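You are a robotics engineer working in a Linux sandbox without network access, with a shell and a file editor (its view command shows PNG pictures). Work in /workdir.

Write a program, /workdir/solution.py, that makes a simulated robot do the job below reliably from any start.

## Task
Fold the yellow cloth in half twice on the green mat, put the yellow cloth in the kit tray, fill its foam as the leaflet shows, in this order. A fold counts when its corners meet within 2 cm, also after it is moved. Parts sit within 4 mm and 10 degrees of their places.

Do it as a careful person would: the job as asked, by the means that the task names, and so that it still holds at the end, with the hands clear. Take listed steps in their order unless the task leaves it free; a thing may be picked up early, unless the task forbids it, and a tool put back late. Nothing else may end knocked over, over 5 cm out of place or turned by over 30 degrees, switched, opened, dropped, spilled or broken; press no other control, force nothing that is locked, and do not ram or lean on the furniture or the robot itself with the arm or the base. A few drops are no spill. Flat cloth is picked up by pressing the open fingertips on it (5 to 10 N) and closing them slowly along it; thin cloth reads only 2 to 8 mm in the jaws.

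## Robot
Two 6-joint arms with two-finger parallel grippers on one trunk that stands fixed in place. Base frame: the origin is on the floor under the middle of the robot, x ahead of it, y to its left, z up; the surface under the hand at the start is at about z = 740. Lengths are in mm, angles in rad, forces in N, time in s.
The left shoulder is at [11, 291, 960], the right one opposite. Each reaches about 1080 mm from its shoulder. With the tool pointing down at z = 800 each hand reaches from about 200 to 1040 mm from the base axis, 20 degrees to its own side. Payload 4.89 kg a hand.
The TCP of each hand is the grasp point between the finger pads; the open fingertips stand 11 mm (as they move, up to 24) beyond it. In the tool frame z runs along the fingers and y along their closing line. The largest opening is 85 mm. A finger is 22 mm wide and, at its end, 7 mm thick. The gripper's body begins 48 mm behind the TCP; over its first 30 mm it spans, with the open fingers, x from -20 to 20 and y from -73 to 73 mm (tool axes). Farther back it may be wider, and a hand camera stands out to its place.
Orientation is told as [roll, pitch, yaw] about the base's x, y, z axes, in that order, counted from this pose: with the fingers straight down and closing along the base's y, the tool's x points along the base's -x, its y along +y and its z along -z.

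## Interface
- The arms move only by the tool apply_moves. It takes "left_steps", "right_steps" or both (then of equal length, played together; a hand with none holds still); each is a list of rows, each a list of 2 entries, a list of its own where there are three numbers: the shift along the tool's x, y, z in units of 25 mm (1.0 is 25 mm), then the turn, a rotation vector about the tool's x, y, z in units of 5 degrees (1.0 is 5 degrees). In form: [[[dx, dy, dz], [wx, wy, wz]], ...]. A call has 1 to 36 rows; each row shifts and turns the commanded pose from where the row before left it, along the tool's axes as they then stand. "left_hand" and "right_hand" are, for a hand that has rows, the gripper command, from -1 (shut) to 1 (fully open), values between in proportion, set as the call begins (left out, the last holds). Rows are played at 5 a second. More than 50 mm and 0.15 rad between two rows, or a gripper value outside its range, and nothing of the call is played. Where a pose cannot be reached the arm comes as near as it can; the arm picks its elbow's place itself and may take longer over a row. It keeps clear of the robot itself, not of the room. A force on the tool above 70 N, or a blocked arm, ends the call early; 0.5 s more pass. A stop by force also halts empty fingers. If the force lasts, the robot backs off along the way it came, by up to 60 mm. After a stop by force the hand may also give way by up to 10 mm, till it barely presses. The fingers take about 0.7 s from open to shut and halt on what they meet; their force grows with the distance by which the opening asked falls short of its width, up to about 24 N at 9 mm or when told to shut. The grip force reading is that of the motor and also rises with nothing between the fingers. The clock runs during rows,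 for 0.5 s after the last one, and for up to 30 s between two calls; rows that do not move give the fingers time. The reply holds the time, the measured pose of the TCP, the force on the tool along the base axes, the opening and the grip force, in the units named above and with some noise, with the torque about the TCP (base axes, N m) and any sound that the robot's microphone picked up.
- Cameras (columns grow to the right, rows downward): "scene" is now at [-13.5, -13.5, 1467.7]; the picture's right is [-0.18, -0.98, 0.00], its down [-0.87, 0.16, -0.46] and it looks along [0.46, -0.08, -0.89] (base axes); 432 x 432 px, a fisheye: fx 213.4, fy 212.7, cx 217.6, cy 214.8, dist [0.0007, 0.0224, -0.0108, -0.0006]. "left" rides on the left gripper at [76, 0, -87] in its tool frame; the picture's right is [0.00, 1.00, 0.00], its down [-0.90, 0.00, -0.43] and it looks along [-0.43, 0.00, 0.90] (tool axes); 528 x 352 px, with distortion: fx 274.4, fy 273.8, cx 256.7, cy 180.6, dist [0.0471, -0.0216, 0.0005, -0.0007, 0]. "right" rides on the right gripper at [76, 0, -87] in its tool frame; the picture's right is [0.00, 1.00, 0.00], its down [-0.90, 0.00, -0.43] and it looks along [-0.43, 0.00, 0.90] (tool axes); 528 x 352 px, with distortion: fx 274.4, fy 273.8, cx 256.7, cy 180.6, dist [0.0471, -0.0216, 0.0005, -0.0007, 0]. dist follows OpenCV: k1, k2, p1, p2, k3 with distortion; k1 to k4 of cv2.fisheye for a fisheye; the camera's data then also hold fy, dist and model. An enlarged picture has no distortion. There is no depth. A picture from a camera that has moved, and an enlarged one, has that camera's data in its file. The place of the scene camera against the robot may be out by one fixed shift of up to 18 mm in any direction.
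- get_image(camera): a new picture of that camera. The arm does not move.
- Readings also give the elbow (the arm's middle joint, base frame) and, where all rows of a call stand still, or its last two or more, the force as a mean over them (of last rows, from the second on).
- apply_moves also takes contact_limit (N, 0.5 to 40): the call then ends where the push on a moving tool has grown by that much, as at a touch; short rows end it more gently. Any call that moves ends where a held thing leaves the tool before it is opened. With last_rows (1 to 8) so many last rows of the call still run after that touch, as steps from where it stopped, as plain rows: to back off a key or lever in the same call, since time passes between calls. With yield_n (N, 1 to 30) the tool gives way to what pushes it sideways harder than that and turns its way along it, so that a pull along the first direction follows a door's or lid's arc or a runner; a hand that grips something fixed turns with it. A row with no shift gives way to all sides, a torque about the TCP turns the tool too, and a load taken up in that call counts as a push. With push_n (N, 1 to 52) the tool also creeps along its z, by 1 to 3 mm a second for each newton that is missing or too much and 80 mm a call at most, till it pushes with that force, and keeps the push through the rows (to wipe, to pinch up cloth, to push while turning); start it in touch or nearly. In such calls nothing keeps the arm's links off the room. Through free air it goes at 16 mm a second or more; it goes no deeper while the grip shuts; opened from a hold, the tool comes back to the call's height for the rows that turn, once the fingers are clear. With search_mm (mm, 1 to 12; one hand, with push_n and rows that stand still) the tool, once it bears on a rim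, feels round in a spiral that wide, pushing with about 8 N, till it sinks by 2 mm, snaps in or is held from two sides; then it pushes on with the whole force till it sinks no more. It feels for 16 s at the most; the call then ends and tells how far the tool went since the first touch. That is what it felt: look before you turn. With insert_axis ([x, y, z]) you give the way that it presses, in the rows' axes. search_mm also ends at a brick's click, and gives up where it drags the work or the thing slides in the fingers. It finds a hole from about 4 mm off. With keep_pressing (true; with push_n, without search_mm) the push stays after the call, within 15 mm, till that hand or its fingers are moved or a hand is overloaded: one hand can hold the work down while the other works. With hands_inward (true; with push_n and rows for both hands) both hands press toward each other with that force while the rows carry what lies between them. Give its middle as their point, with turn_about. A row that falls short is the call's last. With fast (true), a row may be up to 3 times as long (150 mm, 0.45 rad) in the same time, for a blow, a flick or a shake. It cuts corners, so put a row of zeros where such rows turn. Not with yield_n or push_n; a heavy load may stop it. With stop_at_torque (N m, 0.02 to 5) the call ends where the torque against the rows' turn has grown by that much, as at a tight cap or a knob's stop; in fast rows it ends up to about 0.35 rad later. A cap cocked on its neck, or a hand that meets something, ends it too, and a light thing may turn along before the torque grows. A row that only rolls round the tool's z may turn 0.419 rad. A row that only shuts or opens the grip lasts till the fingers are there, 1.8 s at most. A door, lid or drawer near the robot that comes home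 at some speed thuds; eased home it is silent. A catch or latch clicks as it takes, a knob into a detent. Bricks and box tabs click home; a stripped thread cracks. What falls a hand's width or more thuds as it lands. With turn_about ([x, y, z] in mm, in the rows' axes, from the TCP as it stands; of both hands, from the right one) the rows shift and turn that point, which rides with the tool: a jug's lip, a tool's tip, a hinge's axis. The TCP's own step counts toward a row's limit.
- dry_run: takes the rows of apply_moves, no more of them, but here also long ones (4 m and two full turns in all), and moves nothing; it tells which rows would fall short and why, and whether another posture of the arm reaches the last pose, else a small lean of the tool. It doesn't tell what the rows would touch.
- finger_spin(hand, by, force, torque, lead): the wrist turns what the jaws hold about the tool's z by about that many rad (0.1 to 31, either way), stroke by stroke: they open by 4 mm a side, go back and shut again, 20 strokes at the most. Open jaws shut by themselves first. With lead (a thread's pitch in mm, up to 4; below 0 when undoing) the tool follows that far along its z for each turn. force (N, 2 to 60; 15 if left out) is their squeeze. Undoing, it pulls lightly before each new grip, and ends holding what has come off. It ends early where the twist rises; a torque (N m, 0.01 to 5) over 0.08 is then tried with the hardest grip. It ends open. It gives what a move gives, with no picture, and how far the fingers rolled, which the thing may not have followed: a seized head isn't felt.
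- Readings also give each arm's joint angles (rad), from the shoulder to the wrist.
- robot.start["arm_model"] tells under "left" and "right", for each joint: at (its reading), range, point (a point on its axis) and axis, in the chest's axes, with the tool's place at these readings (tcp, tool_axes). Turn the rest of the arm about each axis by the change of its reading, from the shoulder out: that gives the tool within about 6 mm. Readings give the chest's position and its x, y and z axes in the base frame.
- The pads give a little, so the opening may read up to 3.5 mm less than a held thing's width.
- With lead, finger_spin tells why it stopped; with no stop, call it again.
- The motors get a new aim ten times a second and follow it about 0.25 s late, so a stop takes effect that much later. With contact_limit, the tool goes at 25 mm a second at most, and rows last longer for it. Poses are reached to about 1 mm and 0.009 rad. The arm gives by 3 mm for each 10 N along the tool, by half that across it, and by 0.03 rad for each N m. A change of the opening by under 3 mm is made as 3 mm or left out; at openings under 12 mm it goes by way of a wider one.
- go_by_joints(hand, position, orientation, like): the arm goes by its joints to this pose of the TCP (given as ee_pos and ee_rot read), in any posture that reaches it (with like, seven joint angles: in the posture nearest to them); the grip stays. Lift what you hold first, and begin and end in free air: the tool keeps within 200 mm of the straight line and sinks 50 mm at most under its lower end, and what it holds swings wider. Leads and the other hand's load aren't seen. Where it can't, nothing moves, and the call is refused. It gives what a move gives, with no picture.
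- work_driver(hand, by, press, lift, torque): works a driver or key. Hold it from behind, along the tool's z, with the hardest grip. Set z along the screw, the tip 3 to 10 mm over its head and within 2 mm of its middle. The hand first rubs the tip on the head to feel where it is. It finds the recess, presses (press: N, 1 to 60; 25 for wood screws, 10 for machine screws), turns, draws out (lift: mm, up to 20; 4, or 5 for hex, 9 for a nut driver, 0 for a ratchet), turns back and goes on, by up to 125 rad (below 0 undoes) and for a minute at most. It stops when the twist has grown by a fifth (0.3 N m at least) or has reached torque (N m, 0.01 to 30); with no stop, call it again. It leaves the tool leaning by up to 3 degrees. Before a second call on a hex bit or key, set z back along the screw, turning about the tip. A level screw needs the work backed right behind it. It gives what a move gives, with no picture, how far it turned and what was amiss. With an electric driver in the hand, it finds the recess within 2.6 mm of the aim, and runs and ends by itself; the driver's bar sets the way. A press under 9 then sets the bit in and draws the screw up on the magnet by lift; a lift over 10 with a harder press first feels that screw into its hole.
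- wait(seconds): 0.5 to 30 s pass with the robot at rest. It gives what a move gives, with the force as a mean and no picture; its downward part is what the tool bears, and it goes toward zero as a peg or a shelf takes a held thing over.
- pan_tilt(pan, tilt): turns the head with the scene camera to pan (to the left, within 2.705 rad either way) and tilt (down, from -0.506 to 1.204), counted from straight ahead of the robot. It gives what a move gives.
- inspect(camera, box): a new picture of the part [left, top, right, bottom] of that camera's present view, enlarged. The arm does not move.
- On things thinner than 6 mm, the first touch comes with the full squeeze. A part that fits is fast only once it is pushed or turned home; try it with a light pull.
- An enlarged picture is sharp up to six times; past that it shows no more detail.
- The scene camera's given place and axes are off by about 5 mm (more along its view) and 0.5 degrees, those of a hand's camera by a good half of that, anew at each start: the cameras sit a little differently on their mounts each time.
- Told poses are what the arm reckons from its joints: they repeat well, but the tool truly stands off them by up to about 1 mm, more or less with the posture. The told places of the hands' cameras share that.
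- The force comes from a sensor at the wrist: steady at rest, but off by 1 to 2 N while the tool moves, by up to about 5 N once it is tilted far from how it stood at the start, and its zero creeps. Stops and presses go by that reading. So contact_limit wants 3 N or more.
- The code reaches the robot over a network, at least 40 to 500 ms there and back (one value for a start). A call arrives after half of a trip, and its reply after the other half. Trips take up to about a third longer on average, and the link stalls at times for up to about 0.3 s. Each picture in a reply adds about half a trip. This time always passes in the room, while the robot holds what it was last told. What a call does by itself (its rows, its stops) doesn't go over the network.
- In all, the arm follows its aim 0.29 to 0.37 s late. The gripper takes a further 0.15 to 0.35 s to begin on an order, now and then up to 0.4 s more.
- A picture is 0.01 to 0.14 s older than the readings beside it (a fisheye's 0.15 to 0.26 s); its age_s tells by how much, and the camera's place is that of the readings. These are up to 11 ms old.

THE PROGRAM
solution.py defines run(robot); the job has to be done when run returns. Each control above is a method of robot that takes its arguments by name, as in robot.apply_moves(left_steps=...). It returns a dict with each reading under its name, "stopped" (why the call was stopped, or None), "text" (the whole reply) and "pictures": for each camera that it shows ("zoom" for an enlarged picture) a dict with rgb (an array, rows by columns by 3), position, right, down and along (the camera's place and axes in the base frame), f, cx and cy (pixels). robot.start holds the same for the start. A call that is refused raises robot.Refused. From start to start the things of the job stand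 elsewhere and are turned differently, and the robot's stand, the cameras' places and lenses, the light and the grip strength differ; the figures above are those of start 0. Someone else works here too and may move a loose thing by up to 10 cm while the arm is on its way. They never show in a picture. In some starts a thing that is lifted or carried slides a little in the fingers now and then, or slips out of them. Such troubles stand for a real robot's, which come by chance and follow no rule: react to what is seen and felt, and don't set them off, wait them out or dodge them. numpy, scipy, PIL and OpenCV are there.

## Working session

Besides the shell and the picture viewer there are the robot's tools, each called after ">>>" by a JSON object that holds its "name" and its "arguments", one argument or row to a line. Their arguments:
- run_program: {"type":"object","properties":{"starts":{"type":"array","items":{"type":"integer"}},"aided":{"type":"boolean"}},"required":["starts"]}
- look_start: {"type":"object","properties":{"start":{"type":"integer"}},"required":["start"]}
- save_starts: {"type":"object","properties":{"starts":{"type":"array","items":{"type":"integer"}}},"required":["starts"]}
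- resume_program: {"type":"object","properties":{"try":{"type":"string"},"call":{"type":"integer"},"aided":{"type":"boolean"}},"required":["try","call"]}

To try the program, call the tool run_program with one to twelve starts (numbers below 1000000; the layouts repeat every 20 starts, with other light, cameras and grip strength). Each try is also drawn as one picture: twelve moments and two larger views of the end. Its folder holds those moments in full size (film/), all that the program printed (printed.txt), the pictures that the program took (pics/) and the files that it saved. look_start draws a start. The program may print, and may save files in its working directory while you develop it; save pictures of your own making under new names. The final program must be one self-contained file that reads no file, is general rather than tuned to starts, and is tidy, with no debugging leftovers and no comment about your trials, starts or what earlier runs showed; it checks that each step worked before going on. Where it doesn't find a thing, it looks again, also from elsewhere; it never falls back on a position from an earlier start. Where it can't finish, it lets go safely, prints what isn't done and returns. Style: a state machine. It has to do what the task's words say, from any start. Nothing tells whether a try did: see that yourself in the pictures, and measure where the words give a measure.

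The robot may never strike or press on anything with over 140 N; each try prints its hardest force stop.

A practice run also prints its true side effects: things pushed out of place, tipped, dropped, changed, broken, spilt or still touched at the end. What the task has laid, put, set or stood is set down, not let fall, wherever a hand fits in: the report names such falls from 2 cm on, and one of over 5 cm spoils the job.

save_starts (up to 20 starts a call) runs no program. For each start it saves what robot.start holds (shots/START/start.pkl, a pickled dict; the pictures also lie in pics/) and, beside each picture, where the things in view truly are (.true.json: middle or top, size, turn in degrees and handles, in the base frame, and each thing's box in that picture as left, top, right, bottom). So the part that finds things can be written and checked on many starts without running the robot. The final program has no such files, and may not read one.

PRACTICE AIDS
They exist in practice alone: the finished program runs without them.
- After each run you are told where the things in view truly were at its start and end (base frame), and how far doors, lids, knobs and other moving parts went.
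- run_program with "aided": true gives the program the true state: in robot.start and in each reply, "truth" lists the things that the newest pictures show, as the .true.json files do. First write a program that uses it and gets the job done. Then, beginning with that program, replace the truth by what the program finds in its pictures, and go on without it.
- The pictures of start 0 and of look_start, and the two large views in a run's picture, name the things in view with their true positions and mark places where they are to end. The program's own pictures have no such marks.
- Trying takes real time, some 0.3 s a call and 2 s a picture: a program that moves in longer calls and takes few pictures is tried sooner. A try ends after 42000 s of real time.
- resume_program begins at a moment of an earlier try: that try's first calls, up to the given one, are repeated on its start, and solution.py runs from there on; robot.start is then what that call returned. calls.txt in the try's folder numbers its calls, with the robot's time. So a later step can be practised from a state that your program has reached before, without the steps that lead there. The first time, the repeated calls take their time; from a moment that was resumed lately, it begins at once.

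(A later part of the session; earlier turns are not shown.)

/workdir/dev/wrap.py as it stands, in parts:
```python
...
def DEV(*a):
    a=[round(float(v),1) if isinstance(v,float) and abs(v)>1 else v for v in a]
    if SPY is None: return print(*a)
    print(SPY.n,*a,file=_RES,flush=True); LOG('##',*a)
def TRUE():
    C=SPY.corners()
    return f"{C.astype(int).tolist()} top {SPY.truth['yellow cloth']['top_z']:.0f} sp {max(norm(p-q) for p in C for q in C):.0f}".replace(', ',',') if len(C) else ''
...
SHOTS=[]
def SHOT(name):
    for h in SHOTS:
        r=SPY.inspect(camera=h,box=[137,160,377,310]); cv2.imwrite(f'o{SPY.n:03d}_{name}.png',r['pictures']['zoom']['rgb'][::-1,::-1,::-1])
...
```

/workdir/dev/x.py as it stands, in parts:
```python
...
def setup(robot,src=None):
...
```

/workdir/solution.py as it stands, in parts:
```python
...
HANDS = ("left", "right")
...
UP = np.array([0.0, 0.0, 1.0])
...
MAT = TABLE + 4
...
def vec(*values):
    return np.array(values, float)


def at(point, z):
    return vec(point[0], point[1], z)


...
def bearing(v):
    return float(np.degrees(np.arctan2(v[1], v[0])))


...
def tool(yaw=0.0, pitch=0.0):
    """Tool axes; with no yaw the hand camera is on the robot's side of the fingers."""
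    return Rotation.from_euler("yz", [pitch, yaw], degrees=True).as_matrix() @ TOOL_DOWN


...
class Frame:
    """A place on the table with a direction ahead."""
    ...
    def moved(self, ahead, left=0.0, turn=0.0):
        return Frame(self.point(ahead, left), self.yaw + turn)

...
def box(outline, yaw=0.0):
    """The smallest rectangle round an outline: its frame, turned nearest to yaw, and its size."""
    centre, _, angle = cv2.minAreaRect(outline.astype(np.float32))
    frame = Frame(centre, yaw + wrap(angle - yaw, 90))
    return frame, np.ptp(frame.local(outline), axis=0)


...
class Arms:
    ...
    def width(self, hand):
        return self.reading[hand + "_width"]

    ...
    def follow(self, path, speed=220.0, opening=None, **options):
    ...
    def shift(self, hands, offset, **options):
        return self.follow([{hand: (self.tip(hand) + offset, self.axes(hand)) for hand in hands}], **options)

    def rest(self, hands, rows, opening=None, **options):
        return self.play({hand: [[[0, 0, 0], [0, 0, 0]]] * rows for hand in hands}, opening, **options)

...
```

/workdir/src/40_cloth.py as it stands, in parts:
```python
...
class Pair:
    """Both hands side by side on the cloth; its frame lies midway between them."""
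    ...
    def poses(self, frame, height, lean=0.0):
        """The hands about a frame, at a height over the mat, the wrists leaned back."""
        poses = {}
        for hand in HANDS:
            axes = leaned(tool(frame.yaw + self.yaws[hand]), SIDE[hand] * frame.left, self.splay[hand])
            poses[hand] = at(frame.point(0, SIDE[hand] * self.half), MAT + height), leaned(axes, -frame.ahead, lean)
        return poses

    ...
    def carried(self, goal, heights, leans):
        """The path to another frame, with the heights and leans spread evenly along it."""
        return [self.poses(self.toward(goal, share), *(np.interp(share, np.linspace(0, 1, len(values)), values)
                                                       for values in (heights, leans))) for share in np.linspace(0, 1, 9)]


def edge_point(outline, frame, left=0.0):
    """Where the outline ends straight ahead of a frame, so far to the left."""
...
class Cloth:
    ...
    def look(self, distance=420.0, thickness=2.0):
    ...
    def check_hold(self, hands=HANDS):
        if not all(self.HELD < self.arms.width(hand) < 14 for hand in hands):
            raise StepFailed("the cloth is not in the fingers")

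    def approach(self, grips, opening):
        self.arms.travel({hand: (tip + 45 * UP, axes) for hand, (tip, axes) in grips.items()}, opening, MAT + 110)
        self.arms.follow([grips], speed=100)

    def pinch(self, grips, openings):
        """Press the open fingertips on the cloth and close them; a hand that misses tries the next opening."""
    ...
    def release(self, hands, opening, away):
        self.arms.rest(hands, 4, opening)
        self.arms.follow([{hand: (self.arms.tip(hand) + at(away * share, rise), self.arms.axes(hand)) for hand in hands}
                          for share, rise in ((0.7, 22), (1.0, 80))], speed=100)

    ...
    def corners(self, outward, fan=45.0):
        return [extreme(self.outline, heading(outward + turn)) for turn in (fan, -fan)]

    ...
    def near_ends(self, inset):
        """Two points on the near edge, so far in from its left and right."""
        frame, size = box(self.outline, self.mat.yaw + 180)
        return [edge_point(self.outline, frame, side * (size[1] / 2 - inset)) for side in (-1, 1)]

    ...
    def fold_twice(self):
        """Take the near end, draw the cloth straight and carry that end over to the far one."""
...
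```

```bash
cd /workdir && cat src/30_eyes.py src/40_cloth.py
```

```text
# ----------------------------------------------------------------- cameras

def project(picture, points):
    """Pixels of base-frame points."""
    ray = np.asarray(points, float) - picture["position"]
    depth = ray @ picture["along"]
    ahead = depth > 1
    depth = np.where(ahead, depth, 1.0)
    x, y = ray @ picture["right"] / depth, ray @ picture["down"] / depth
    if picture.get("model") == "fisheye":
        radius = np.hypot(x, y) + 1e-9
        angle = np.arctan(radius)
        gain = angle * np.polyval([*picture["dist"][::-1], 1.0], angle ** 2) / radius
        x, y = x * gain, y * gain
    elif "dist" in picture:
        k1, k2, p1, p2, k3 = picture["dist"]
        r2 = np.minimum(x * x + y * y, 2.0)
        gain = np.polyval([k3, k2, k1, 1.0], r2)
        x, y = (x * gain + 2 * p1 * x * y + p2 * (r2 + 2 * x * x),
                y * gain + p1 * (r2 + 2 * y * y) + 2 * p2 * x * y)
    column = np.where(ahead, picture["cx"] + picture["f"] * x, -1e4)
    return np.stack([column, picture["cy"] + picture.get("fy", picture["f"]) * y], -1)


def sample(picture, points):
    """The colours that a picture shows at a grid of base-frame points, and which of them it shows at all."""
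    pixels = project(picture, points).astype(np.float32)
    height, width = picture["rgb"].shape[:2]
    seen = ((pixels >= 0) & (pixels <= (width - 1, height - 1))).all(-1)
    return cv2.remap(picture["rgb"].astype(np.float32), pixels, None, cv2.INTER_LINEAR), seen


class Plan:
    """A picture redrawn to scale on a level plane: rows run along x, columns along y."""

    def __init__(self, picture, centre, half, z, step=1.0):
        self.step = step
        self.origin = np.asarray(centre[:2], float) - half
        line = np.arange(int(2 * half / step) + 1) * step
        grid = np.broadcast_arrays(self.origin[0] + line[:, None], self.origin[1] + line[None, :], z)
        self.rgb, self.seen = sample(picture, np.stack(grid, -1))

    def points(self, cells):
        """Base-frame x, y of (column, row) cells."""
        return self.origin + np.asarray(cells, float).reshape(-1, 2)[:, ::-1] * self.step

    def outlines(self, mask, least_area):
        """Outlines of a mask's patches, the largest first."""
        contours, _ = cv2.findContours(mask.astype(np.uint8), cv2.RETR_EXTERNAL, cv2.CHAIN_APPROX_NONE)
        outlines = sorted(map(self.points, contours), key=area, reverse=True)
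        return [outline for outline in outlines if area(outline) > least_area]


def channels(rgb, blur=1.0):
    return cv2.split(cv2.GaussianBlur(rgb.astype(np.float32), (0, 0), blur) + 1)


def yellow(rgb):
    r, g, b = channels(rgb)
    return (r > 0.85 * g) & (r < 1.55 * g) & (b < 0.66 * g) & (g > 25)


def mat_green(rgb):
    r, g, b = channels(rgb, 2.0)
    return (g > 1.3 * r) & (g > 1.05 * b) & (g > 25)


class Eyes:
    """Pictures, those of the hand cameras corrected for how each sits on its mount."""

    CAMERA = vec(76, 0, -87 - TIP)      # from the fingertips, in the tool's axes
    SIGHT = unit(vec(-0.26, 0, 0.97))   # the middle of what it sees past the fingers

    def __init__(self, robot, arms):
        self.robot, self.arms = robot, arms
        self.mount = {hand: np.zeros(6) for hand in HANDS}

    @staticmethod
    def view_axes(picture):
        return np.stack([picture[key] for key in ("right", "down", "along")], 1)

    def corrected(self, picture, mount):
        axes = self.view_axes(picture)
        right, down, along = (axes @ Rotation.from_rotvec(mount[3:], degrees=True).as_matrix()).T
        return dict(picture, position=picture["position"] + axes @ mount[:3], right=right, down=down, along=along)

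    def picture(self, hand):
        return self.corrected(self.robot.get_image(camera=hand)["pictures"][hand], self.mount[hand])

    def look(self, hand, point, distance, yaw=0.0):
        """A picture of a point from as nearly above it as the hand reaches, with the other hand away."""
        for lean in range(0, 50, 5):
            axes = leaned(tool(yaw, 15), (self.arms.body.base[hand] - point)[:2], lean)
            tip = point - axes @ (self.CAMERA + distance * self.SIGHT)
            if self.arms.body.reaches(hand, at(tip, max(tip[2], CLEAR)), axes):
                break
        self.arms.travel({**self.arms.PARK, hand: (tip, axes)}, FULL_OPEN)
        self.arms.rest([hand], 1)
        return self.picture(hand)

    def survey(self, colour, least_area):
        """The middle of the largest patch of a colour on the table, found with the head camera."""
        self.arms.travel(self.arms.PARK)
        for pan, tilt in ((0.0, 0.9), (0.5, 0.8), (-0.5, 0.8)):
            self.robot.pan_tilt(pan=pan, tilt=tilt)
            plan = Plan(self.robot.get_image(camera="scene")["pictures"]["scene"], vec(700, 0), 520, MAT, 2.0)
            for outline in plan.outlines(colour(plan.rgb), least_area):
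                return centroid(cv2.convexHull(outline.astype(np.float32)))
        raise StepFailed(f"nothing {colour.__name__.replace('_', ' ')} is in sight")

    def find_mat(self, place):
        for shift in (vec(0, 0), vec(-40, 40), vec(40, -40)):
            plan = Plan(self.look("left", at(place + shift, MAT), 430), place, 360, MAT, 2.0)
            patches = plan.outlines(mat_green(plan.rgb), 3000)
            if patches:
                mat, size = box(np.concatenate(patches))
                if size.min() > 1.2 * CLOTH:
                    return mat
        raise StepFailed("the mat's edges are not in sight")

    def calibrate(self, hand, spot):
        """Find the mount's error that makes the mat's lines agree in pictures from several sides."""
        self.mount[hand] = np.zeros(6)
        views = []
        for yaw, pitch, height in ((-120, 0, 110), (-60, 20, 210), (0, -10, 110), (60, 10, 130)):
            pose = at(spot, MAT + height), tool(SIDE[hand] * yaw, pitch)
            self.arms.travel({**self.arms.PARK, hand: pose}, 0, MAT + 110 if views else CLEAR)
            self.arms.rest([hand], 1)
            picture = self.picture(hand)
            plan = Plan(picture, spot, 220, MAT, 0.5)
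            views.append((picture, plan.points(self.crossings(plan))))

        def on_mat(picture, points, mount):
            new = self.corrected(picture, mount)
            rays = np.insert(points, 2, MAT, 1) - picture["position"]
            rays = rays @ self.view_axes(picture) @ self.view_axes(new).T
            return (new["position"] + rays * (MAT - new["position"][2]) / rays[:, 2:])[:, :2]

        pairs = [(i, j, np.argwhere(np.linalg.norm(views[i][1][:, None] - views[j][1], axis=2) < 22))
                 for i in range(len(views)) for j in range(i)]

        def misfit(mount):
            points = [on_mat(*view, mount) for view in views]
            errors = [points[i][match[:, 0]] - points[j][match[:, 1]] for i, j, match in pairs]
            return np.concatenate([np.concatenate(errors).ravel(), mount[:3] / 15, mount[3:] / 1.5])

        fit = least_squares(misfit, least_squares(misfit, np.zeros(6), loss="soft_l1").x, loss="cauchy", f_scale=0.3)
        DEV("calibrate", hand, fit.x.round(2).tolist(), len(fit.fun), np.sum(np.abs(fit.fun) < 0.5), np.median(np.abs(fit.fun)).round(3))
        if np.sum(np.abs(fit.fun) < 0.5) < 40:
            raise StepFailed(f"the {hand} camera sees too little of the mat")
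        self.mount[hand] = fit.x

    @staticmethod
    def crossings(plan):
        """The cells where the mat's lines cross."""
        grey = np.log(plan.rgb.sum(2) + 10)
        lines = cv2.GaussianBlur(grey, (0, 0), 3)
        xx, xy, yy = (cv2.Sobel(lines, cv2.CV_32F, 2 - order, order) for order in range(3))
        peak = -(xx + yy) / 2 - np.hypot((xx - yy) / 2, xy)
        on_mat = cv2.erode(mat_green(plan.rgb).astype(np.uint8), np.ones((31, 31)), borderValue=0) > 0
        tops = (peak == cv2.dilate(peak, np.ones((81, 81)))) & on_mat
        cells = []
        for row, column in np.argwhere(tops & (peak > 0.4 * np.max(peak[tops], initial=0))):
            near = lines[row - 1:row + 2, column - 1:column + 2]
            slope = vec(near[1, 2] - near[1, 0], near[2, 1] - near[0, 1]) / 2
            bend = vec(near[1, 2] + near[1, 0], near[2, 1] + near[0, 1]) - 2 * near[1, 1]
            cells.append(vec(column, row) - slope / bend)
        return cells


# ------------------------------------------------------------------- cloth

class Pair:
    """Both hands side by side on the cloth; its frame lies midway between them."""

    def __init__(self, left, right, splay=0.0, yaws=(-90.0, 90.0)):
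        self.frame = Frame((left + right) / 2, bearing(left - right) - 90)
        self.half = norm(left - right) / 2
        self.splay = dict(zip(HANDS, np.broadcast_to(splay, 2)))
        self.yaws = dict(zip(HANDS, yaws))

    def poses(self, frame, height, lean=0.0):
        """The hands about a frame, at a height over the mat, the wrists leaned back."""
        poses = {}
        for hand in HANDS:
            axes = leaned(tool(frame.yaw + self.yaws[hand]), SIDE[hand] * frame.left, self.splay[hand])
            poses[hand] = at(frame.point(0, SIDE[hand] * self.half), MAT + height), leaned(axes, -frame.ahead, lean)
        return poses

    def toward(self, goal, share):
        """A frame part of the way from the pair's own to another one."""
        start = self.frame
        return Frame(start.origin + share * (goal.origin - start.origin), start.yaw + share * wrap(goal.yaw - start.yaw))

    def carried(self, goal, heights, leans):
        """The path to another frame, with the heights and leans spread evenly along it."""
        return [self.poses(self.toward(goal, share), *(np.interp(share, np.linspace(0, 1, len(values)), values)
                                                       for values in (heights, leans))) for share in np.linspace(0, 1, 9)]


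def edge_point(outline, frame, left=0.0):
    """Where the outline ends straight ahead of a frame, so far to the left."""
    local = frame.local(outline)
    near = local[np.abs(local[:, 1] - left) < 6]
    if not len(near):
        raise StepFailed("the cloth has an odd shape")
    return frame.point(near[:, 0].max(), left)


def edge_direction(outline, corner, inward):
    """The way the outline runs from a corner, to the side that leads more inward."""
    start = np.roll(outline, -np.argmin(np.linalg.norm(outline - corner, axis=1)), 0)
    ways = [unit(side[np.argmax(np.linalg.norm(side - corner, axis=1) > 60)] - corner) for side in (start, start[::-1])]
    return max(ways, key=lambda way: way @ inward)


class Cloth:
    """Opening, folding and stowing the cloth."""

    PRESS = 7.0
    BITE = 49.0     # so much of the cloth goes into the jaws when an edge is gathered
    HELD = 0.8      # the jaws read more than this with cloth in them

    def __init__(self, arms, eyes, mat):
        self.arms, self.eyes, self.mat = arms, eyes, mat
        self.home = mat.moved(-40, -60)
        self.place = mat.origin
        self.outline = None
        self.trail = mat.ahead      # the side that trailed when it was last laid, and so lies open

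    def look(self, distance=420.0, thickness=2.0):
        for _ in range(4):
            picture = self.eyes.look("left", at(self.place, MAT), distance)
            plan = Plan(picture, self.place, 260, MAT + thickness)
            outlines = plan.outlines(yellow(plan.rgb), 5000)
            if not outlines:
                self.place = self.eyes.survey(yellow, 5000)
                continue
            aim, self.place, self.outline = self.place, centroid(outlines[0]), outlines[0]
            if norm(self.place - aim) < 45:
                DEV("look", round(area(self.outline)), box(self.outline)[1].round(), box(self.outline)[0].yaw, TRUE())
                SAVE(plan, "look")
                return
        raise StepFailed("the cloth is not in full view")

    def check_hold(self, hands=HANDS):
        if not all(self.HELD < self.arms.width(hand) < 14 for hand in hands):
            raise StepFailed("the cloth is not in the fingers")

    def approach(self, grips, opening):
        self.arms.travel({hand: (tip + 45 * UP, axes) for hand, (tip, axes) in grips.items()}, opening, MAT + 110)
        self.arms.follow([grips], speed=100)

    def pinch(self, grips, openings):
        """Press the open fingertips on the cloth and close them; a hand that misses tries the next opening."""
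        self.approach(grips, openings[0])
        hands = list(grips)
        for opening in openings:
            if opening != openings[0]:
                self.arms.rest(hands, 3, opening)
            self.arms.rest(hands, 4, push_n=self.PRESS)
            with suppress(HoldLost):
                self.arms.rest(hands, 6, 0, push_n=self.PRESS)
                self.arms.rest(hands, 2)
                self.arms.shift(hands, 14 * UP, speed=60)
            DEV("  pinch", opening, {h: self.arms.width(h) for h in hands})
            hands = [hand for hand in hands if self.arms.width(hand) < self.HELD]
            if not hands:
                return
        raise StepFailed("the fingers did not catch the cloth")

    def release(self, hands, opening, away):
        self.arms.rest(hands, 4, opening)
        self.arms.follow([{hand: (self.arms.tip(hand) + at(away * share, rise), self.arms.axes(hand)) for hand in hands}
                          for share, rise in ((0.7, 22), (1.0, 80))], speed=100)

    def draw_near(self):
        """Drag the cloth by its near end to where both hands reach all of it."""
        near = self.outline[self.outline[:, 0] < self.outline[:, 0].min() + 70].mean(0) + vec(8, 0)
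        way = vec(620, self.home.origin[1] - 20) - self.place
        self.pinch({"left": (at(near, MAT + 12), tool())}, (60, 70, 80))
        self.arms.follow([{"left": (at(near + way * share, MAT + height), tool())}
                          for share, height in ((0, 17), (vec(0.3, 1), 17), (1, 17), (1, 10))], speed=140)
        self.release(["left"], 60, vec(0, 0))
        self.place, self.trail = self.place + way, vec(1, 0)

    def corners(self, outward, fan=45.0):
        return [extreme(self.outline, heading(outward + turn)) for turn in (fan, -fan)]

    def lies_open(self):
        """Whether the cloth lies square and at its full width; a narrow tuck at one end falls out later."""
        frame, size = box(self.outline, bearing(self.trail))
        corners = np.abs(frame.local(np.array(self.corners(frame.yaw) + self.corners(frame.yaw + 180))))
        blunt = np.linalg.norm(size / 2 - corners, axis=1)
        DEV("  open?", size.round(), blunt.round(), round(area(self.outline) / size.prod(), 3))
        return abs(size[1] - CLOTH) < 9 and CLOTH - 38 < size[0] < CLOTH + 9 and blunt[:2].max() < 9 and blunt.max() < 16

    def corner_grips(self, corners):
        """Poses that close along the side edges at two corners, or None where the arms cannot take them."""
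        for ends in sorted((corners, corners[::-1]), key=lambda ends: -ends[0][1]):
            grips = {}
            inward = unit(self.place - (ends[0] + ends[1]) / 2)
            for hand, corner, other in zip(HANDS, ends, ends[::-1]):
                side = edge_direction(self.outline, corner, inward)
                across = left_of(side) * np.sign(left_of(side) @ (self.place - corner))
                axes = leaned(tool(bearing(across)), corner - other, 10 if norm(corner - other) < 190 else 0)
                grips[hand] = at(corner + 12 * across + 33 * side, MAT + 8), axes
            if (all(self.arms.body.reaches(hand, tip + 130 * UP, axes) for hand, (tip, axes) in grips.items())
                    and self.arms.body.gap(grips) > 2 * self.arms.LEAST_GAP):
                return grips
        return None

    def shake_out(self, crosswise):
        """Lift the cloth by the ends of one edge, let it hang taut and lay it down trailing."""
        yaw = box(self.outline, bearing(self.trail))[0].yaw
        edges = {turn: self.corners(yaw + turn, 50) for turn in (0, 90, -90, 180)}
        bonus = {0: -100 if crosswise else 200, 90: 0, -90: 0, 180: -150}
        ranked = sorted(edges, key=lambda turn: abs(norm(np.subtract(*edges[turn])) - CLOTH) - bonus[turn])
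        grips = next(filter(None, (self.corner_grips(edges[turn]) for turn in ranked)), None)
        if grips is None:
            return self.draw_near()
        self.pinch(grips, (50, 56, 62))
        left, right = (grips[hand][0][:2] for hand in HANDS)
        pair = Pair(left, right, 10 if norm(left - right) < 180 else 0)
        onward = np.sign(pair.frame.ahead @ (pair.frame.origin - self.place))
        hang, lean = self.home.moved(-150 * onward), 0 if onward > 0 else 22
        pair.frame = pair.frame.moved(-40 * onward)
        self.arms.follow(pair.carried(hang, (130, 230, 290, 307), (0, lean)))
        pair.half = 145
        self.arms.follow([pair.poses(hang, 307, lean)], speed=20, contact_limit=3)
        pair.half = norm(self.arms.tip("left") - self.arms.tip("right")) / 2 - 1
        DEV("  gap", round(2 * pair.half + 2), onward, TRUE())
        self.arms.follow([pair.poses(hang.moved(onward * run), height, lean if height > 200 else 0)
                          for run, height in ((-10, 282), (30, 222), (170, 72), (250, 22), (285, 8))], speed=150)
        self.release(HANDS, 50, vec(0, 0))
        self.place, self.trail = self.home.origin, -onward * self.home.ahead

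    def spread(self):
        self.look()
        if not self.lies_open() and norm(self.place - self.home.origin) > 40:
            self.draw_near()
            self.look()
        for attempt in range(9):
            if self.lies_open():
                return
            self.shake_out(crosswise=attempt % 3 == 2)
            self.look()
        raise StepFailed("the cloth does not lie open")

    def fold_once(self):
        """Lift the cloth by its middle line so that the halves hang together, and lay it down trailing."""
        frame = box(self.outline, bearing(self.trail))[0]
        ends = []
        for corner, turn in zip(self.corners(frame.yaw), (90, -90)):
            middle = Frame(corner - CLOTH / 2 * frame.ahead, frame.yaw + turn)
            ends.append(edge_point(self.outline, middle) - 12 * middle.ahead)
        pair = Pair(*sorted(ends, key=lambda end: -end[1]), yaws=(90, 90))
        goal = self.mat.moved(-22, np.clip(30 - self.mat.origin[1], -150, 150), -90)
        self.pinch(pair.poses(pair.frame, 6), (38, 41, 44))
        self.arms.follow([pair.poses(pair.frame, 175)], speed=120)
        self.arms.follow(pair.carried(goal.moved(75), (175,), (0, 30)), speed=150)
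        self.arms.rest(HANDS, 3)
        DEV("  hangs", [self.arms.width(h) for h in HANDS], TRUE())
        self.arms.follow([pair.poses(goal.moved(ahead), height, 30)
                          for ahead, height in ((75, 145), (45, 110), (-25, 45), (-55, 21), (-65, 10))], speed=100)
        self.release(HANDS, 16, -45 * goal.ahead)
        self.place, self.trail = goal.origin, goal.ahead
        self.look(thickness=3)

    def near_ends(self, inset):
        """Two points on the near edge, so far in from its left and right."""
        frame, size = box(self.outline, self.mat.yaw + 180)
        return [edge_point(self.outline, frame, side * (size[1] / 2 - inset)) for side in (-1, 1)]

    def gather(self, pair, lean):
        """Take all layers at an edge: the outer fingers push it along the mat into an arch, up to the inner ones."""
        self.approach(pair.poses(pair.frame.moved(17), 4 + lean / 2, lean), 44)
        self.arms.rest(HANDS, 6, push_n=5)
        for opening, run in ((44, 14), (32, 5), (22, 5), (13, 4), (0, 4)):
            self.arms.shift(HANDS, at(run * pair.frame.ahead, 0), speed=10, opening=opening, push_n=4)
            if opening in (44, 22, 0): SHOT(f"g{opening}")
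        DEV("  shut", [self.arms.width(h) for h in HANDS], [pair.frame.local(self.arms.tip(h)[:2]) for h in HANDS], pair.half, TRUE())
        self.check_hold()
        pair.frame = pair.frame.moved(self.BITE)

    def corner_below(self, hand, end):
        """The corner on a hand's side of the cloth's far end, seen while the hand carries the near end."""
        plan = Plan(self.eyes.picture(hand), end.point(0, SIDE[hand] * CLOTH / 4), 55, MAT + 3, 0.5)
        for outline in plan.outlines(yellow(plan.rgb), 400):
            return extreme(outline, SIDE[hand] * end.left + end.ahead)
        raise StepFailed("the cloth has moved during the fold")

    def fold_twice(self):
        """Take the near end, draw the cloth straight and carry that end over to the far one."""
        pair = Pair(*self.near_ends(15), splay=6)
        self.gather(pair, 8)
        start = Frame(pair.frame.point(-max(25, pair.frame.origin[0] - 510), 0), self.mat.yaw)
        self.arms.follow(pair.carried(start, (10,), (8,)), speed=90)
        self.arms.follow([pair.poses(start.moved(run), height, lean) for run, height, lean in
                          ((25, 42, 0), (100, 96, -10), (155, 66, -20))], speed=90)
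        self.arms.rest(HANDS, 1)
        fold, hems = (self.corner_below(hand, start.moved(CLOTH - self.BITE)) for hand in HANDS)
        goal = Frame(hems, bearing(fold - hems) - 90).moved(-self.BITE, pair.half + 11)
        DEV("  goal", fold, hems, goal.yaw, start.local(hems), start.local(fold), TRUE())
        self.arms.follow([pair.poses(goal.moved(ahead), height, -25) for ahead, height in ((-8, 26), (0, 15))], speed=90)
        self.unroll(goal.ahead)
        self.place, self.trail = goal.point(self.BITE - CLOTH / 4, 0), goal.ahead
        self.look(300, 8)

    def unroll(self, onward):
        """Let a gathered edge go so that it falls open ahead."""
        self.arms.rest(HANDS, 4, 24)
        SHOT("open")
        self.arms.follow([{hand: (self.arms.tip(hand) + at(run * onward, rise), self.arms.axes(hand)) for hand in HANDS}
                          for run, rise in ((14, 10), (45, 20), (55, 40))], speed=50)

    def stow(self, bay):
        """Take the folded cloth by its second fold and draw it over the foam into the tray."""
        pair = Pair(*self.near_ends(16), splay=10, yaws=(-90, -90))
        self.gather(pair, 13)
        self.arms.follow([pair.poses(pair.frame.moved(15), 45, 13), pair.poses(pair.frame.moved(40), 150, 20)], speed=100)
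        self.arms.follow([pair.poses(bay.moved(135), 150, 25)], speed=120)
        self.arms.rest(HANDS, 3)
        DEV("  hangs", [self.arms.width(h) for h in HANDS], TRUE())
        self.arms.follow([pair.poses(bay.moved(ahead), height, 25) for ahead, height in
                          ((130, 120), (100, 100), (60, 70), (10, 35), (-15, 18), (-25, 10))], speed=70)
        DEV("  laid", TRUE())
        self.unroll(-bay.ahead)
        self.place, self.trail = bay.origin, bay.ahead
        self.look(300, 8)
```

```bash
cd /workdir && cat dev/wrap.py dev/x.py dev/h4.py dev/j1.py dev/env.py dev/last.sh dev/mont.py; cat dev/cloth_v1.txt | sed -n '/def fold_twice/,$p'
```

```text
# ---- dev wrapper
import sys as _sys, os as _os, time as _time, pickle as _pickle, traceback as _tb
np.set_printoptions(precision=1,suppress=True,linewidth=200)
_LOG=None; _RES=None; SPY=None
def LOG(*a):
    print(*a,file=_LOG,flush=True)
def DEV(*a):
    a=[round(float(v),1) if isinstance(v,float) and abs(v)>1 else v for v in a]
    if SPY is None: return print(*a)
    print(SPY.n,*a,file=_RES,flush=True); LOG('##',*a)
def TRUE():
    C=SPY.corners()
    return f"{C.astype(int).tolist()} top {SPY.truth['yellow cloth']['top_z']:.0f} sp {max(norm(p-q) for p in C for q in C):.0f}".replace(', ',',') if len(C) else ''
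class Spy:
    def __init__(s,r):
        s._r=r; s.start=dict(r.start); s.Refused=r.Refused; s.n=0; s.t0=_time.time(); s.truth={}; s._t(r.start); s.hist=[]; s.time=0
        if 'arm_model' not in s.start or 'left_ee_pos' not in s.start:
            s.start=dict(s.wait(seconds=0.5)); s.start['arm_model']=_pickle.load(open('/workdir/shots/0/start.pkl','rb'))['arm_model']
    def _t(s,r):
        for t in r.get('truth') or []: s.truth[t['name']+('_top' if 'top' in t else '')]=t
    def corners(s):
        return np.array(s.truth['yellow cloth']['own_corners']) if 'yellow cloth' in s.truth else np.zeros((0,3))
    def __getattr__(s,name):
        def call(**kw):
            st=[f.name for f in _tb.extract_stack()[:-1] if f.name not in('play','follow','go','shift','rest','run','_run','<module>','call','_run_code','_run_module_as_main','main')][-3:]
            r=getattr(s._r,name)(**kw); s.n+=1; s._t(r); s.time=r.get('time',s.time)
            o={k:(len(v) if k.endswith('steps') else (round(v,2) if isinstance(v,float) else v)) for k,v in kw.items()}
            line=f"{s.n} t={s.time} r={_time.time()-s.t0:.0f} {'>'.join(st)} {name if name!='apply_moves' else ''} {str(o).replace(chr(39),'')}"
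            for h in HANDS:
                if h+'_steps' in kw and h+'_ee_pos' in r:
                    line+=f"\n     {h[0]} {r[h+'_ee_pos']} {np.degrees(r[h+'_ee_rot'])} F{r[h+'_contact_force']} w{r[h+'_width']} g{r[h+'_grasp_force']}"
            if r.get('stopped'): line+='\n     STOP '+r['stopped'][:160]
            for l in r['text'].split('\n'):
                if 'sound' in l or 'heard' in l or 'reach' in l or 'search' in l or name=='dry_run': line+='\n     '+l
            if name=='apply_moves' and r.get('truth') and len(s.corners()): line+="\n     C "+TRUE()
            LOG(line)
            for p in r.get('pictures',{}).values():
                _pickle.dump(dict(pic=p,truth=dict(s.truth),reading=s.hist[-1] if s.hist else None,where=st),open(f'p{s.n:03d}.pkl','wb'))
            if 'left_ee_pos' in r: s.hist=[{k:v for k,v in r.items() if k!='pictures'}]
            return r
        return call
def SAVE(plan,name,marks=()):
    if SPY is None: return
    o=np.clip(plan.rgb,0,255).astype(np.uint8).copy()
    for ms,col in((SPY.corners(),(255,0,0)),(marks,(0,0,255))):
        for q in ms: cv2.circle(o,tuple(int(round(v)) for v in ((np.array(q[:2])-plan.origin)/plan.step)[::-1]),5,col,2)
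    cv2.imwrite(f'o{SPY.n:03d}_{name}.png',o[::-1,::-1,::-1])
SHOTS=[]
def SHOT(name):
    for h in SHOTS:
        r=SPY.inspect(camera=h,box=[137,160,377,310]); cv2.imwrite(f'o{SPY.n:03d}_{name}.png',r['pictures']['zoom']['rgb'][::-1,::-1,::-1])
_run=run
def run(robot):
    global _LOG,_RES,SPY
    _LOG=open('log.txt','w'); _RES=open('res.txt','w'); SPY=Spy(robot); LOG(_os.getcwd())
    _run(SPY)
def RUN(): return int(_os.path.basename(_os.getcwd())[:3])
def zs(robot,h,name,box=[157,170,357,290]):
    r=robot.inspect(camera=h,box=box); cv2.imwrite(f'o{SPY.n:03d}_{name}.png',r['pictures']['zoom']['rgb'][::-1,::-1,::-1])
def snap(robot,p,name,half=35):
    q=project(robot.get_image(camera='scene')['pictures']['scene'],p)
    r=robot.inspect(camera='scene',box=[int(q[0]-half),int(q[1]-half*.7),int(q[0]+half),int(q[1]+half*.7)])
    cv2.imwrite(f'o{SPY.n:03d}_{name}.png',r['pictures']['zoom']['rgb'][...,::-1])
def setup(robot,src=None):
    import glob
    a=Arms(robot); a.reading=robot.wait(seconds=0.5); e=Eyes(robot,a); s=int(_os.getcwd().split('start')[-1])
    f=sorted(glob.glob(f'/workdir/runs/*_start{s}/mount.pkl'))
    if f: e.mount=_pickle.load(open(f[-1],'rb'))
    robot.get_image(camera='scene'); bay=vec(*SPY.truth['kit tray_top']['top'][:2])
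    c=Cloth(a,e,Frame(bay+[95,370],0)); c.place=vec(*SPY.truth['yellow cloth']['centre'][:2])
    return a,e,c,Frame(bay,0),s
def run(robot):
    a,e,c,bay,s=setup(robot); SHOTS[:]=['right']; k=RUN()-45
    if not e.mount['right'].any(): e.calibrate('right',c.mat.point(-140,-30))
    _pickle.dump(e.mount,open('mount.pkl','wb'))
    c.look(thickness=3)
    frame=box(c.outline,-90)[0]; middle=Frame(np.mean(c.corners(frame.yaw),0),frame.yaw); u=frame.ahead
    F,M=edge_point(c.outline,middle),edge_point(c.outline,middle.moved(0,0,180)); DEV(F,M)
    ins,pull=45,7
    c.pinch({'right':(at(F-ins*u,MAT+9),tool(frame.yaw+90))},(40,44,48)); SHOT('pleat')
    if pull: a.shift(['right'],at(-pull*u,0),speed=30)
    a.shift(['right'],-6*UP,speed=30)
    c.release(['right'],14,vec(0,0)); DEV(TRUE())
    pair=[Pair(M+10*u,F+1*u,splay=(10,3)),Pair(M+10*u,F-14*u,splay=(14,16))][k%2]
    c.approach(pair.poses(pair.frame,12),38); SHOT('bare')
    c.pinch(pair.poses(pair.frame,12),(39,42,45)); SHOTS[:]=HANDS; SHOT('held'); DEV(TRUE())
    a.follow([pair.poses(pair.frame,175,15)],speed=120); a.rest(HANDS,3); SHOT('up'); DEV('up',TRUE()); snap(robot,at(pair.frame.origin,840),'scene',25)
    g=Frame(pair.frame.origin,0).moved(-40)
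    a.follow([pair.poses(g.moved(x),z,30) for x,z in ((110,175),(95,140),(55,105),(-25,45),(-55,21),(-65,12))],speed=90); SHOT('laid')
    c.release(HANDS,18,-45*g.ahead); c.place=g.origin; c.look(300,8)
def run(robot):
    arms=Arms(robot); eyes=Eyes(robot,arms)
    m=eyes.survey(mat_green,40000)
    eyes.calibrate('left',m+vec(-90,-50)); _pickle.dump(eyes.mount,open('mount.pkl','wb'))
    mat=eyes.find_mat(m); bay=vec(*SPY.truth['kit tray_top']['top'][:2]); DEV('mat',m-bay-[95,370],mat.origin-bay-[95,370],mat.yaw)
    cloth=Cloth(arms,eyes,mat)
    try:
        cloth.spread(); DEV('FOLD1'); cloth.fold_once(); DEV('FOLD2'); cloth.fold_twice(); DEV('STOW'); cloth.stow(Frame(bay,0))
    except StepFailed as e: DEV('FAILED',e)
import glob,pickle,sys,os
for f in sorted(glob.glob('/workdir/src/*.py')): exec(compile(open(f).read(),f,'exec'))
np.set_printoptions(precision=2,suppress=True,linewidth=200)
def DEV(*a): print(*a)
def SAVE(*a,**k): pass
def TRUE(): return ''
def load(f): return pickle.load(open(f,'rb'))
def corr(pic,m): return Eyes.corrected(Eyes,pic,m)
def show(ims,cols=3,name='m'):
    ims=[np.clip(i,0,255).astype(np.uint8) for i in ims]; ims=[np.dstack([i]*3) if i.ndim==2 else i for i in ims]
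    h=max(i.shape[0] for i in ims); w=max(i.shape[1] for i in ims); rows=-(-len(ims)//cols)
    W=np.zeros((rows*h,cols*w,3),np.uint8)
    for k,i in enumerate(ims): W[k//cols*h:k//cols*h+i.shape[0],k%cols*w:k%cols*w+i.shape[1]]=i
    cv2.imwrite(f'/workdir/view/{name}.png',W[...,::-1])
#!/bin/bash
# usage: last.sh cols width
n=$(ls runs | tail -1 | cut -d_ -f1)
for d in runs/${n}_*; do echo $d; cat $d/res.txt; grep -i "reach\|STOP\|sound" $d/log.txt | cut -c1-160; done
python3 dev/mont.py ${1:-4} ${2:-390} runs/${n}_*/o*.png
import sys,glob,os
from PIL import Image, ImageDraw
def mont(fs,out,cols=3,w=528):
    ims=[Image.open(f).convert('RGB') for f in fs]
    ims=[i.resize((w,int(i.height*w/i.width)),Image.LANCZOS) for i in ims]
    rows=[ims[i:i+cols] for i in range(0,len(ims),cols)]
    H=sum(max(i.height for i in r) for r in rows)
    W=Image.new('RGB',(w*cols,H)); y=0; k=0; d=ImageDraw.Draw(W)
    for r in rows:
        for j,i in enumerate(r):
            W.paste(i,(j*w,y)); d.text((j*w+3,y+3),'/'.join(fs[k].split('/')[1:]).replace('pics/',''),fill=(255,0,0)); k+=1
        y+=max(i.height for i in r)
    W.save(out)
if __name__=='__main__':
    cols=int(sys.argv[1]); w=int(sys.argv[2]); mont(sys.argv[3:],'view/m.png',cols,w)
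    def fold_twice(self):
        frame = box(self.outline, bearing(self.trail))[0]
        middle = Frame(np.mean(self.corners(frame.yaw), 0), frame.yaw)
        hems, fold = edge_point(self.outline, middle), edge_point(self.outline, middle.moved(0, 0, 180))
        pair = Pair(hems - 18 * frame.ahead, fold + 12 * frame.ahead, splay=10)
        DEV("  F,M", hems, fold, norm(hems - fold))
        self.arms.travel(pair.poses(pair.frame, 60), 34, MAT + 110)
        self.pinch({"right": pair.poses(pair.frame, 12)["right"]}, (40, 43, 46, 50))
        self.arms.follow([pair.poses(pair.frame, 9.5)], speed=60)
        pair.frame = pair.frame.moved(0, -35)
        self.arms.follow([pair.poses(pair.frame, 9.5)], speed=30)
        DEV("  drawn", TRUE())
        self.arms.rest(["left"], 6, 0)
        DEV("  shut", self.arms.width("left"), TRUE())
        self.check_hold()
        self.lay_folded(pair, self.mat.moved(-40, -60), 14, 22)
        self.look(300, 8)

    def stow(self, bay):
        frame, size = box(self.outline, bearing(-self.trail))
        pair = Pair(*(edge_point(self.outline, frame, side * (size[1] / 2 - 16)) for side in (-1, 1)), 10, -90)
        opening = 32

        def lower_pad_at(poses):
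            return {hand: (tip + opening / 2 * axes[:, 1] * np.sign(axes[2, 1]), axes) for hand, (tip, axes) in poses.items()}

        self.approach(lower_pad_at(pair.poses(pair.frame.moved(-10), 6.5, 38)), opening)
        self.arms.shift(HANDS, at(13 * pair.frame.ahead, 0), speed=25)
        self.arms.rest(HANDS, 5, 0)
        DEV("  shut", [self.arms.width(h) for h in HANDS], TRUE())
        self.check_hold()
        lift = pair.poses(pair.frame.moved(30), 50, 30)
        pair.frame = pair.frame.moved(80)
        self.arms.follow([lift, *pair.carried(bay.moved(150), 195, (20, 30))], speed=120)
        self.arms.rest(HANDS, 3)
        DEV("  hangs", [self.arms.width(h) for h in HANDS], TRUE())
        self.arms.follow([pair.poses(bay.moved(run), height, 30) for run, height in
                          ((145, 165), (110, 145), (65, 105), (0, 50), (-40, 22), (-52, 12), (-62, 10))], speed=70)
        self.arms.rest(HANDS, 4, 16)
        self.arms.shift(HANDS, at(-25 * bay.ahead, 50), speed=60)
        self.place, self.trail = bay.origin, bay.ahead
        self.look(300, 8)
```

View /workdir/start0/pics/000_scene.png

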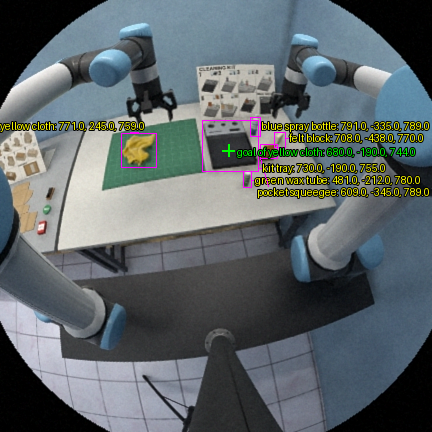

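```bash
cd /workdir && ls runs/048_start7 | head -60; cat runs/048_start7/res.txt; python3 dev/mont.py 4 390 runs/048_start7/o*.png
```

```text
calls.txt
film
film.png
log.txt
mount.pkl
o005_look.png
o012_pleat.png
o019_bare.png
o031_held.png
o032_held.png
o035_up.png
o036_up.png
o038_scene.png
o040_laid.png
o041_laid.png
o046_look.png
p002.pkl
p005.pkl
p012.pkl
p019.pkl
p031.pkl
p032.pkl
p035.pkl
p036.pkl
p037.pkl
p038.pkl
p040.pkl
p041.pkl
p046.pkl
pics
printed.txt
res.txt
solution.py
5 look 44383 [301. 153.] 0.0 [[903,-39,746],[606,-39,748],[604,-39,750],[901,-39,747]] top 753 sp 299
5 [752. -45.] [752. 104.]
11   pinch 40 {'right': 2.1}
16 [[903,-39,748],[606,-39,750],[613,-49,745],[893,-47,745]] top 763 sp 297
25   pinch 39 {'left': 0.0, 'right': 2.9}
30   pinch 42 {'left': 3.6}
32 [[884,-47,747],[624,-48,748],[623,-51,750],[875,-50,746]] top 780 sp 261
36 up [[777,-30,788],[740,-34,784],[725,-29,789],[767,-20,792]] top 938 sp 52
46 look 22008 [155. 152.] 2.1 [[783,-38,751],[781,-43,745],[773,-35,746],[781,-33,753]] top 767 sp 13
```

View /workdir/view/m.png

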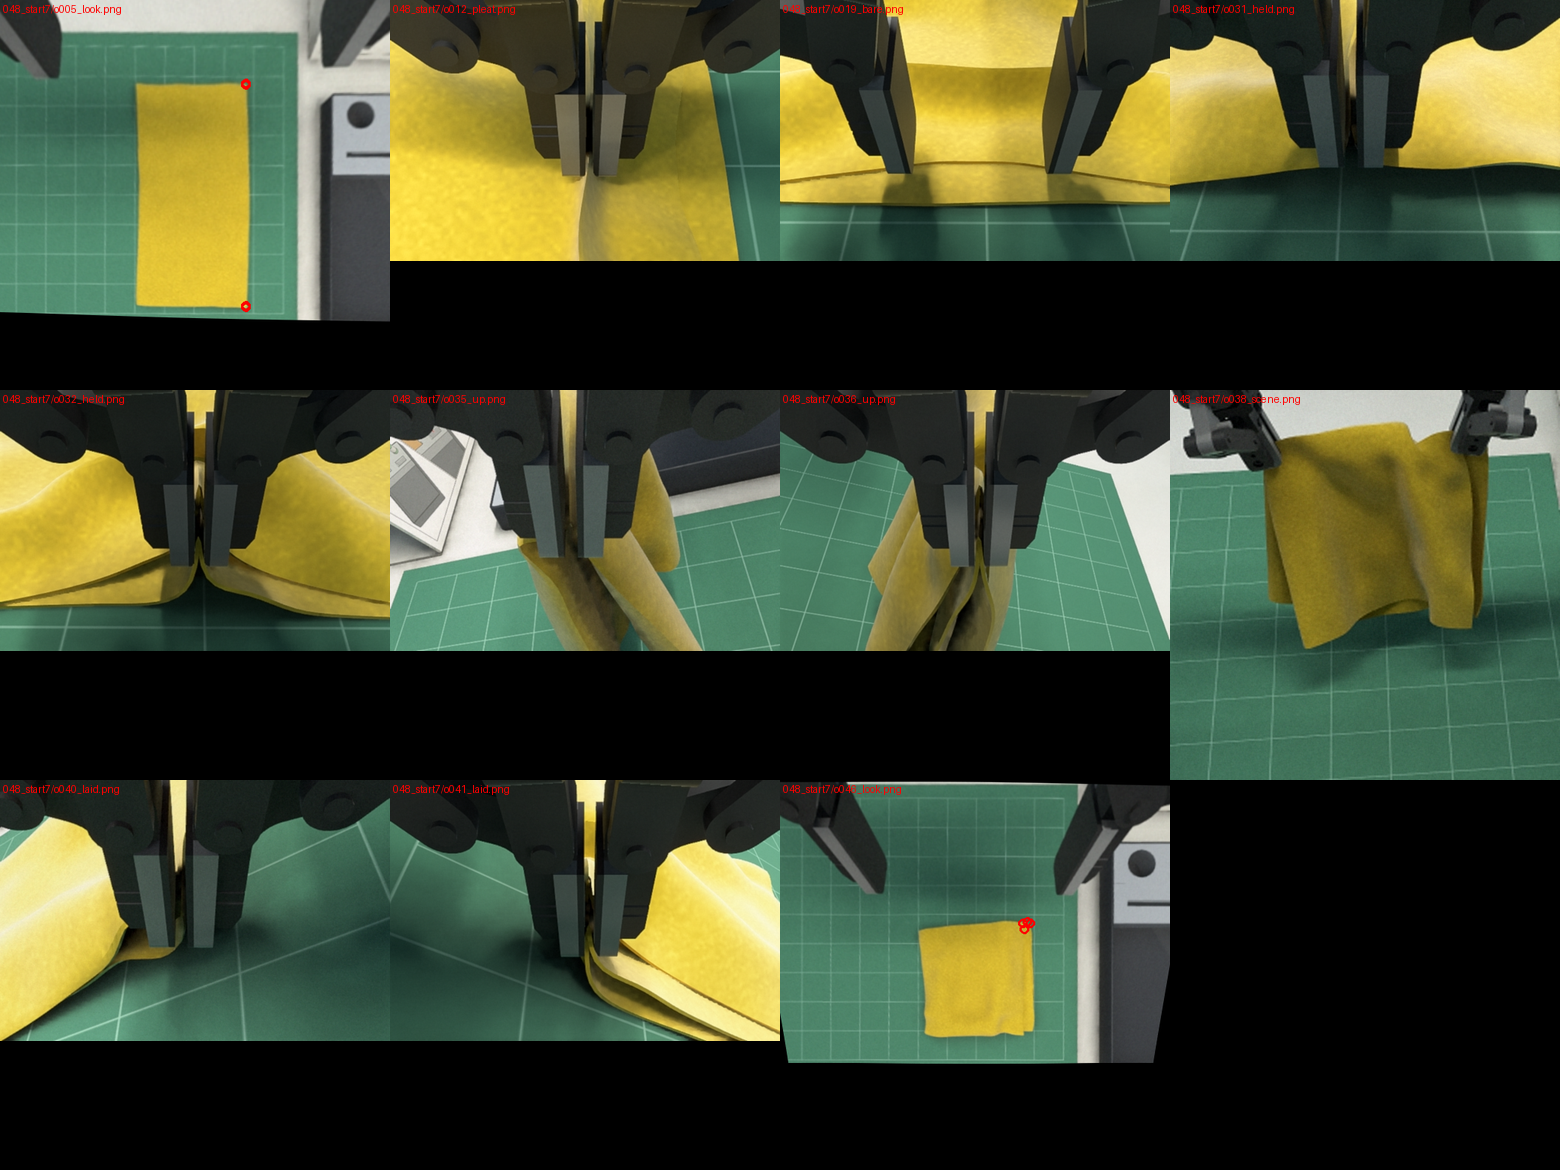

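```bash
cd /workdir && python3 - <<'E'
s=open('src/40_cloth.py').read()
i=s.index('    def near_ends(')
s=s[:i]+'''    def fold_twice(self):
        """Bare the lower layer in the middle of the open edge, then lift the strip there and at the fold opposite."""
        frame = box(self.outline, self.mat.yaw - 90)[0]
        middle = Frame(np.mean(self.corners(frame.yaw), 0), frame.yaw)
        hems, fold = edge_point(self.outline, middle), edge_point(self.outline, middle.moved(0, 0, 180))
        out = frame.ahead
        self.pinch({"right": (at(hems - 45 * out, MAT + 9), tool(frame.yaw + 90))}, (40, 44, 48))
        self.arms.shift(["right"], at(-7 * out, 0), speed=30)
        self.arms.shift(["right"], -6 * UP, speed=30)
        self.release(["right"], 14, vec(0, 0))
        pair = Pair(fold + 10 * out, hems + out, splay=(10, 3))
        self.pinch(pair.poses(pair.frame, 12), (41, 43, 46))
        self.arms.follow([pair.poses(pair.frame, 175, 15)], speed=120)
        self.arms.rest(HANDS, 3)
        DEV("  hangs", [self.arms.width(h) for h in HANDS], TRUE())
        goal = Frame(pair.frame.origin, self.mat.yaw).moved(-40)
        self.arms.follow([pair.poses(goal.moved(ahead), height, 30) for ahead, height in
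                          ((110, 175), (95, 140), (55, 105), (-25, 45), (-55, 21), (-65, 12))], speed=90)
        self.release(HANDS, 18, -45 * goal.ahead)
        self.place, self.trail = goal.origin, goal.ahead
        self.look(300, 8)

    def stow(self, bay):
        """Scoop the folded cloth up by its second fold and draw it over the foam into the tray."""
        frame, size = box(self.outline, bearing(-self.trail))
        ends = [edge_point(self.outline, frame, left) for left in (16 - size[1] / 2, size[1] / 2 - 9)]
        pair, opening = Pair(*ends, splay=8, yaws=(-90, -90)), 32
        self.approach({hand: (tip + opening / 2 * axes[:, 1] * np.sign(axes[2, 1]), axes)
                       for hand, (tip, axes) in pair.poses(pair.frame.moved(-10), 6.5, 38).items()}, opening)
        SHOT("before")
        self.arms.shift(HANDS, at(13 * pair.frame.ahead, 0), speed=25)
        SHOT("in")
        self.arms.rest(HANDS, 5, 0)
        SHOT("shut")
        DEV("  shut", [self.arms.width(h) for h in HANDS], TRUE())
        self.check_hold()
        lift = pair.poses(pair.frame.moved(30), 50, 30)
        pair.frame = pair.frame.moved(80)
        self.arms.follow([lift, *pair.carried(bay.moved(150), (195,), (20, 30))], speed=120)
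        self.arms.rest(HANDS, 3)
        DEV("  hangs", [self.arms.width(h) for h in HANDS], TRUE())
        self.arms.follow([pair.poses(bay.moved(ahead), height, 30) for ahead, height in
                          ((145, 165), (110, 145), (65, 105), (0, 50), (-40, 22), (-52, 12), (-62, 10))], speed=70)
        self.arms.rest(HANDS, 4, 16)
        self.arms.shift(HANDS, at(-25 * bay.ahead, 50), speed=60)
        self.place, self.trail = bay.origin, bay.ahead
        self.look(300, 8)

'''
s=s.replace('''    BITE = 49.0     # so much of the cloth goes into the jaws when an edge is gathered
''','')
open('src/40_cloth.py','w').write(s)
E
cat > dev/h5.py <<'E'
def run(robot):
    a,e,c,bay,s=setup(robot); SHOTS[:]=HANDS
    c.look(300,8); c.stow(bay)
E
cat src/*.py dev/x.py dev/h5.py dev/wrap.py > solution.py
```

```text
(no output)
```

>>> {"name": "resume_program", "arguments": {
  "try": "048_start7",
  "call": 128,
  "aided": true
}}

```text
start 7: the program ran to its end; ended at 320 s after 23 calls; force stops 0; side effects: none; picture: runs/049_start7/film.png
truly, at the start (base frame, mm): yellow cloth middle [765.0, 146.0, 757.0], its own corners [[730.0, 194.0, 753.0], [685.0, 139.0, 745.0], [878.0, 97.0, 745.0], [870.0, 256.0, 746.0]], 40% lying open; green mat top [775.0, 130.0, 744.0], turned 90.0 degrees; kit tray top [680.0, -240.0, 744.0], turned -90.0 degrees; blue spray bottle middle [670.0, -499.0, 789.0], turned -94.0 degrees; red primer bottle middle [824.0, -427.0, 774.0], turned 78.0 degrees; green wax tube middle [504.0, -442.0, 780.0], turned 160.0 degrees; pocket squeegee middle [609.0, -395.0, 789.0], turned -90.0 degrees; felt block middle [756.0, -433.0, 770.0], turned 24.0 degrees; kit tray middle [730.0, -240.0, 755.0], turned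 -90.0 degrees
truly, at the end (base frame, mm): yellow cloth middle [687.0, -241.0, 748.0], its own corners [[761.0, -317.0, 749.0], [754.0, -316.0, 745.0], [744.0, -312.0, 745.0], [758.0, -305.0, 749.0]], 27% lying open; green mat top [775.0, 130.0, 744.0], turned 90.0 degrees; kit tray top [680.0, -240.0, 744.0], turned -90.0 degrees; blue spray bottle middle [670.0, -499.0, 789.0], turned -94.0 degrees; red primer bottle middle [824.0, -427.0, 774.0], turned 78.0 degrees; green wax tube middle [504.0, -442.0, 780.0], turned 160.0 degrees; pocket squeegee middle [609.0, -395.0, 789.0], turned -90.0 degrees; felt block middle [756.0, -433.0, 770.0], turned 24.0 degrees; kit tray middle [730.0, -240.0, 755.0], turned -90.0 degrees; cleaning kit leaflet middle [1034.0, -335.0, 873.0], turned -90.0 degrees
```

```bash
cd /workdir && bash dev/last.sh 4 390
```

```text
runs/049_start7
5 look 22012 [155. 152.] 2.5 [[783,-38,751],[781,-43,745],[773,-35,746],[781,-33,753]] top 767 sp 13
15   shut [2.1, 1.6] [[785,-38,751],[781,-43,745],[772,-35,746],[783,-32,752]] top 769 sp 14
17   hangs [2.1, 1.6] [[858,-307,798],[824,-308,801],[837,-297,798],[849,-294,801]] top 947 sp 34
23 look 22015 [154. 151.] -2.1 [[761,-317,749],[754,-316,745],[744,-312,745],[758,-305,749]] top 763 sp 18
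```

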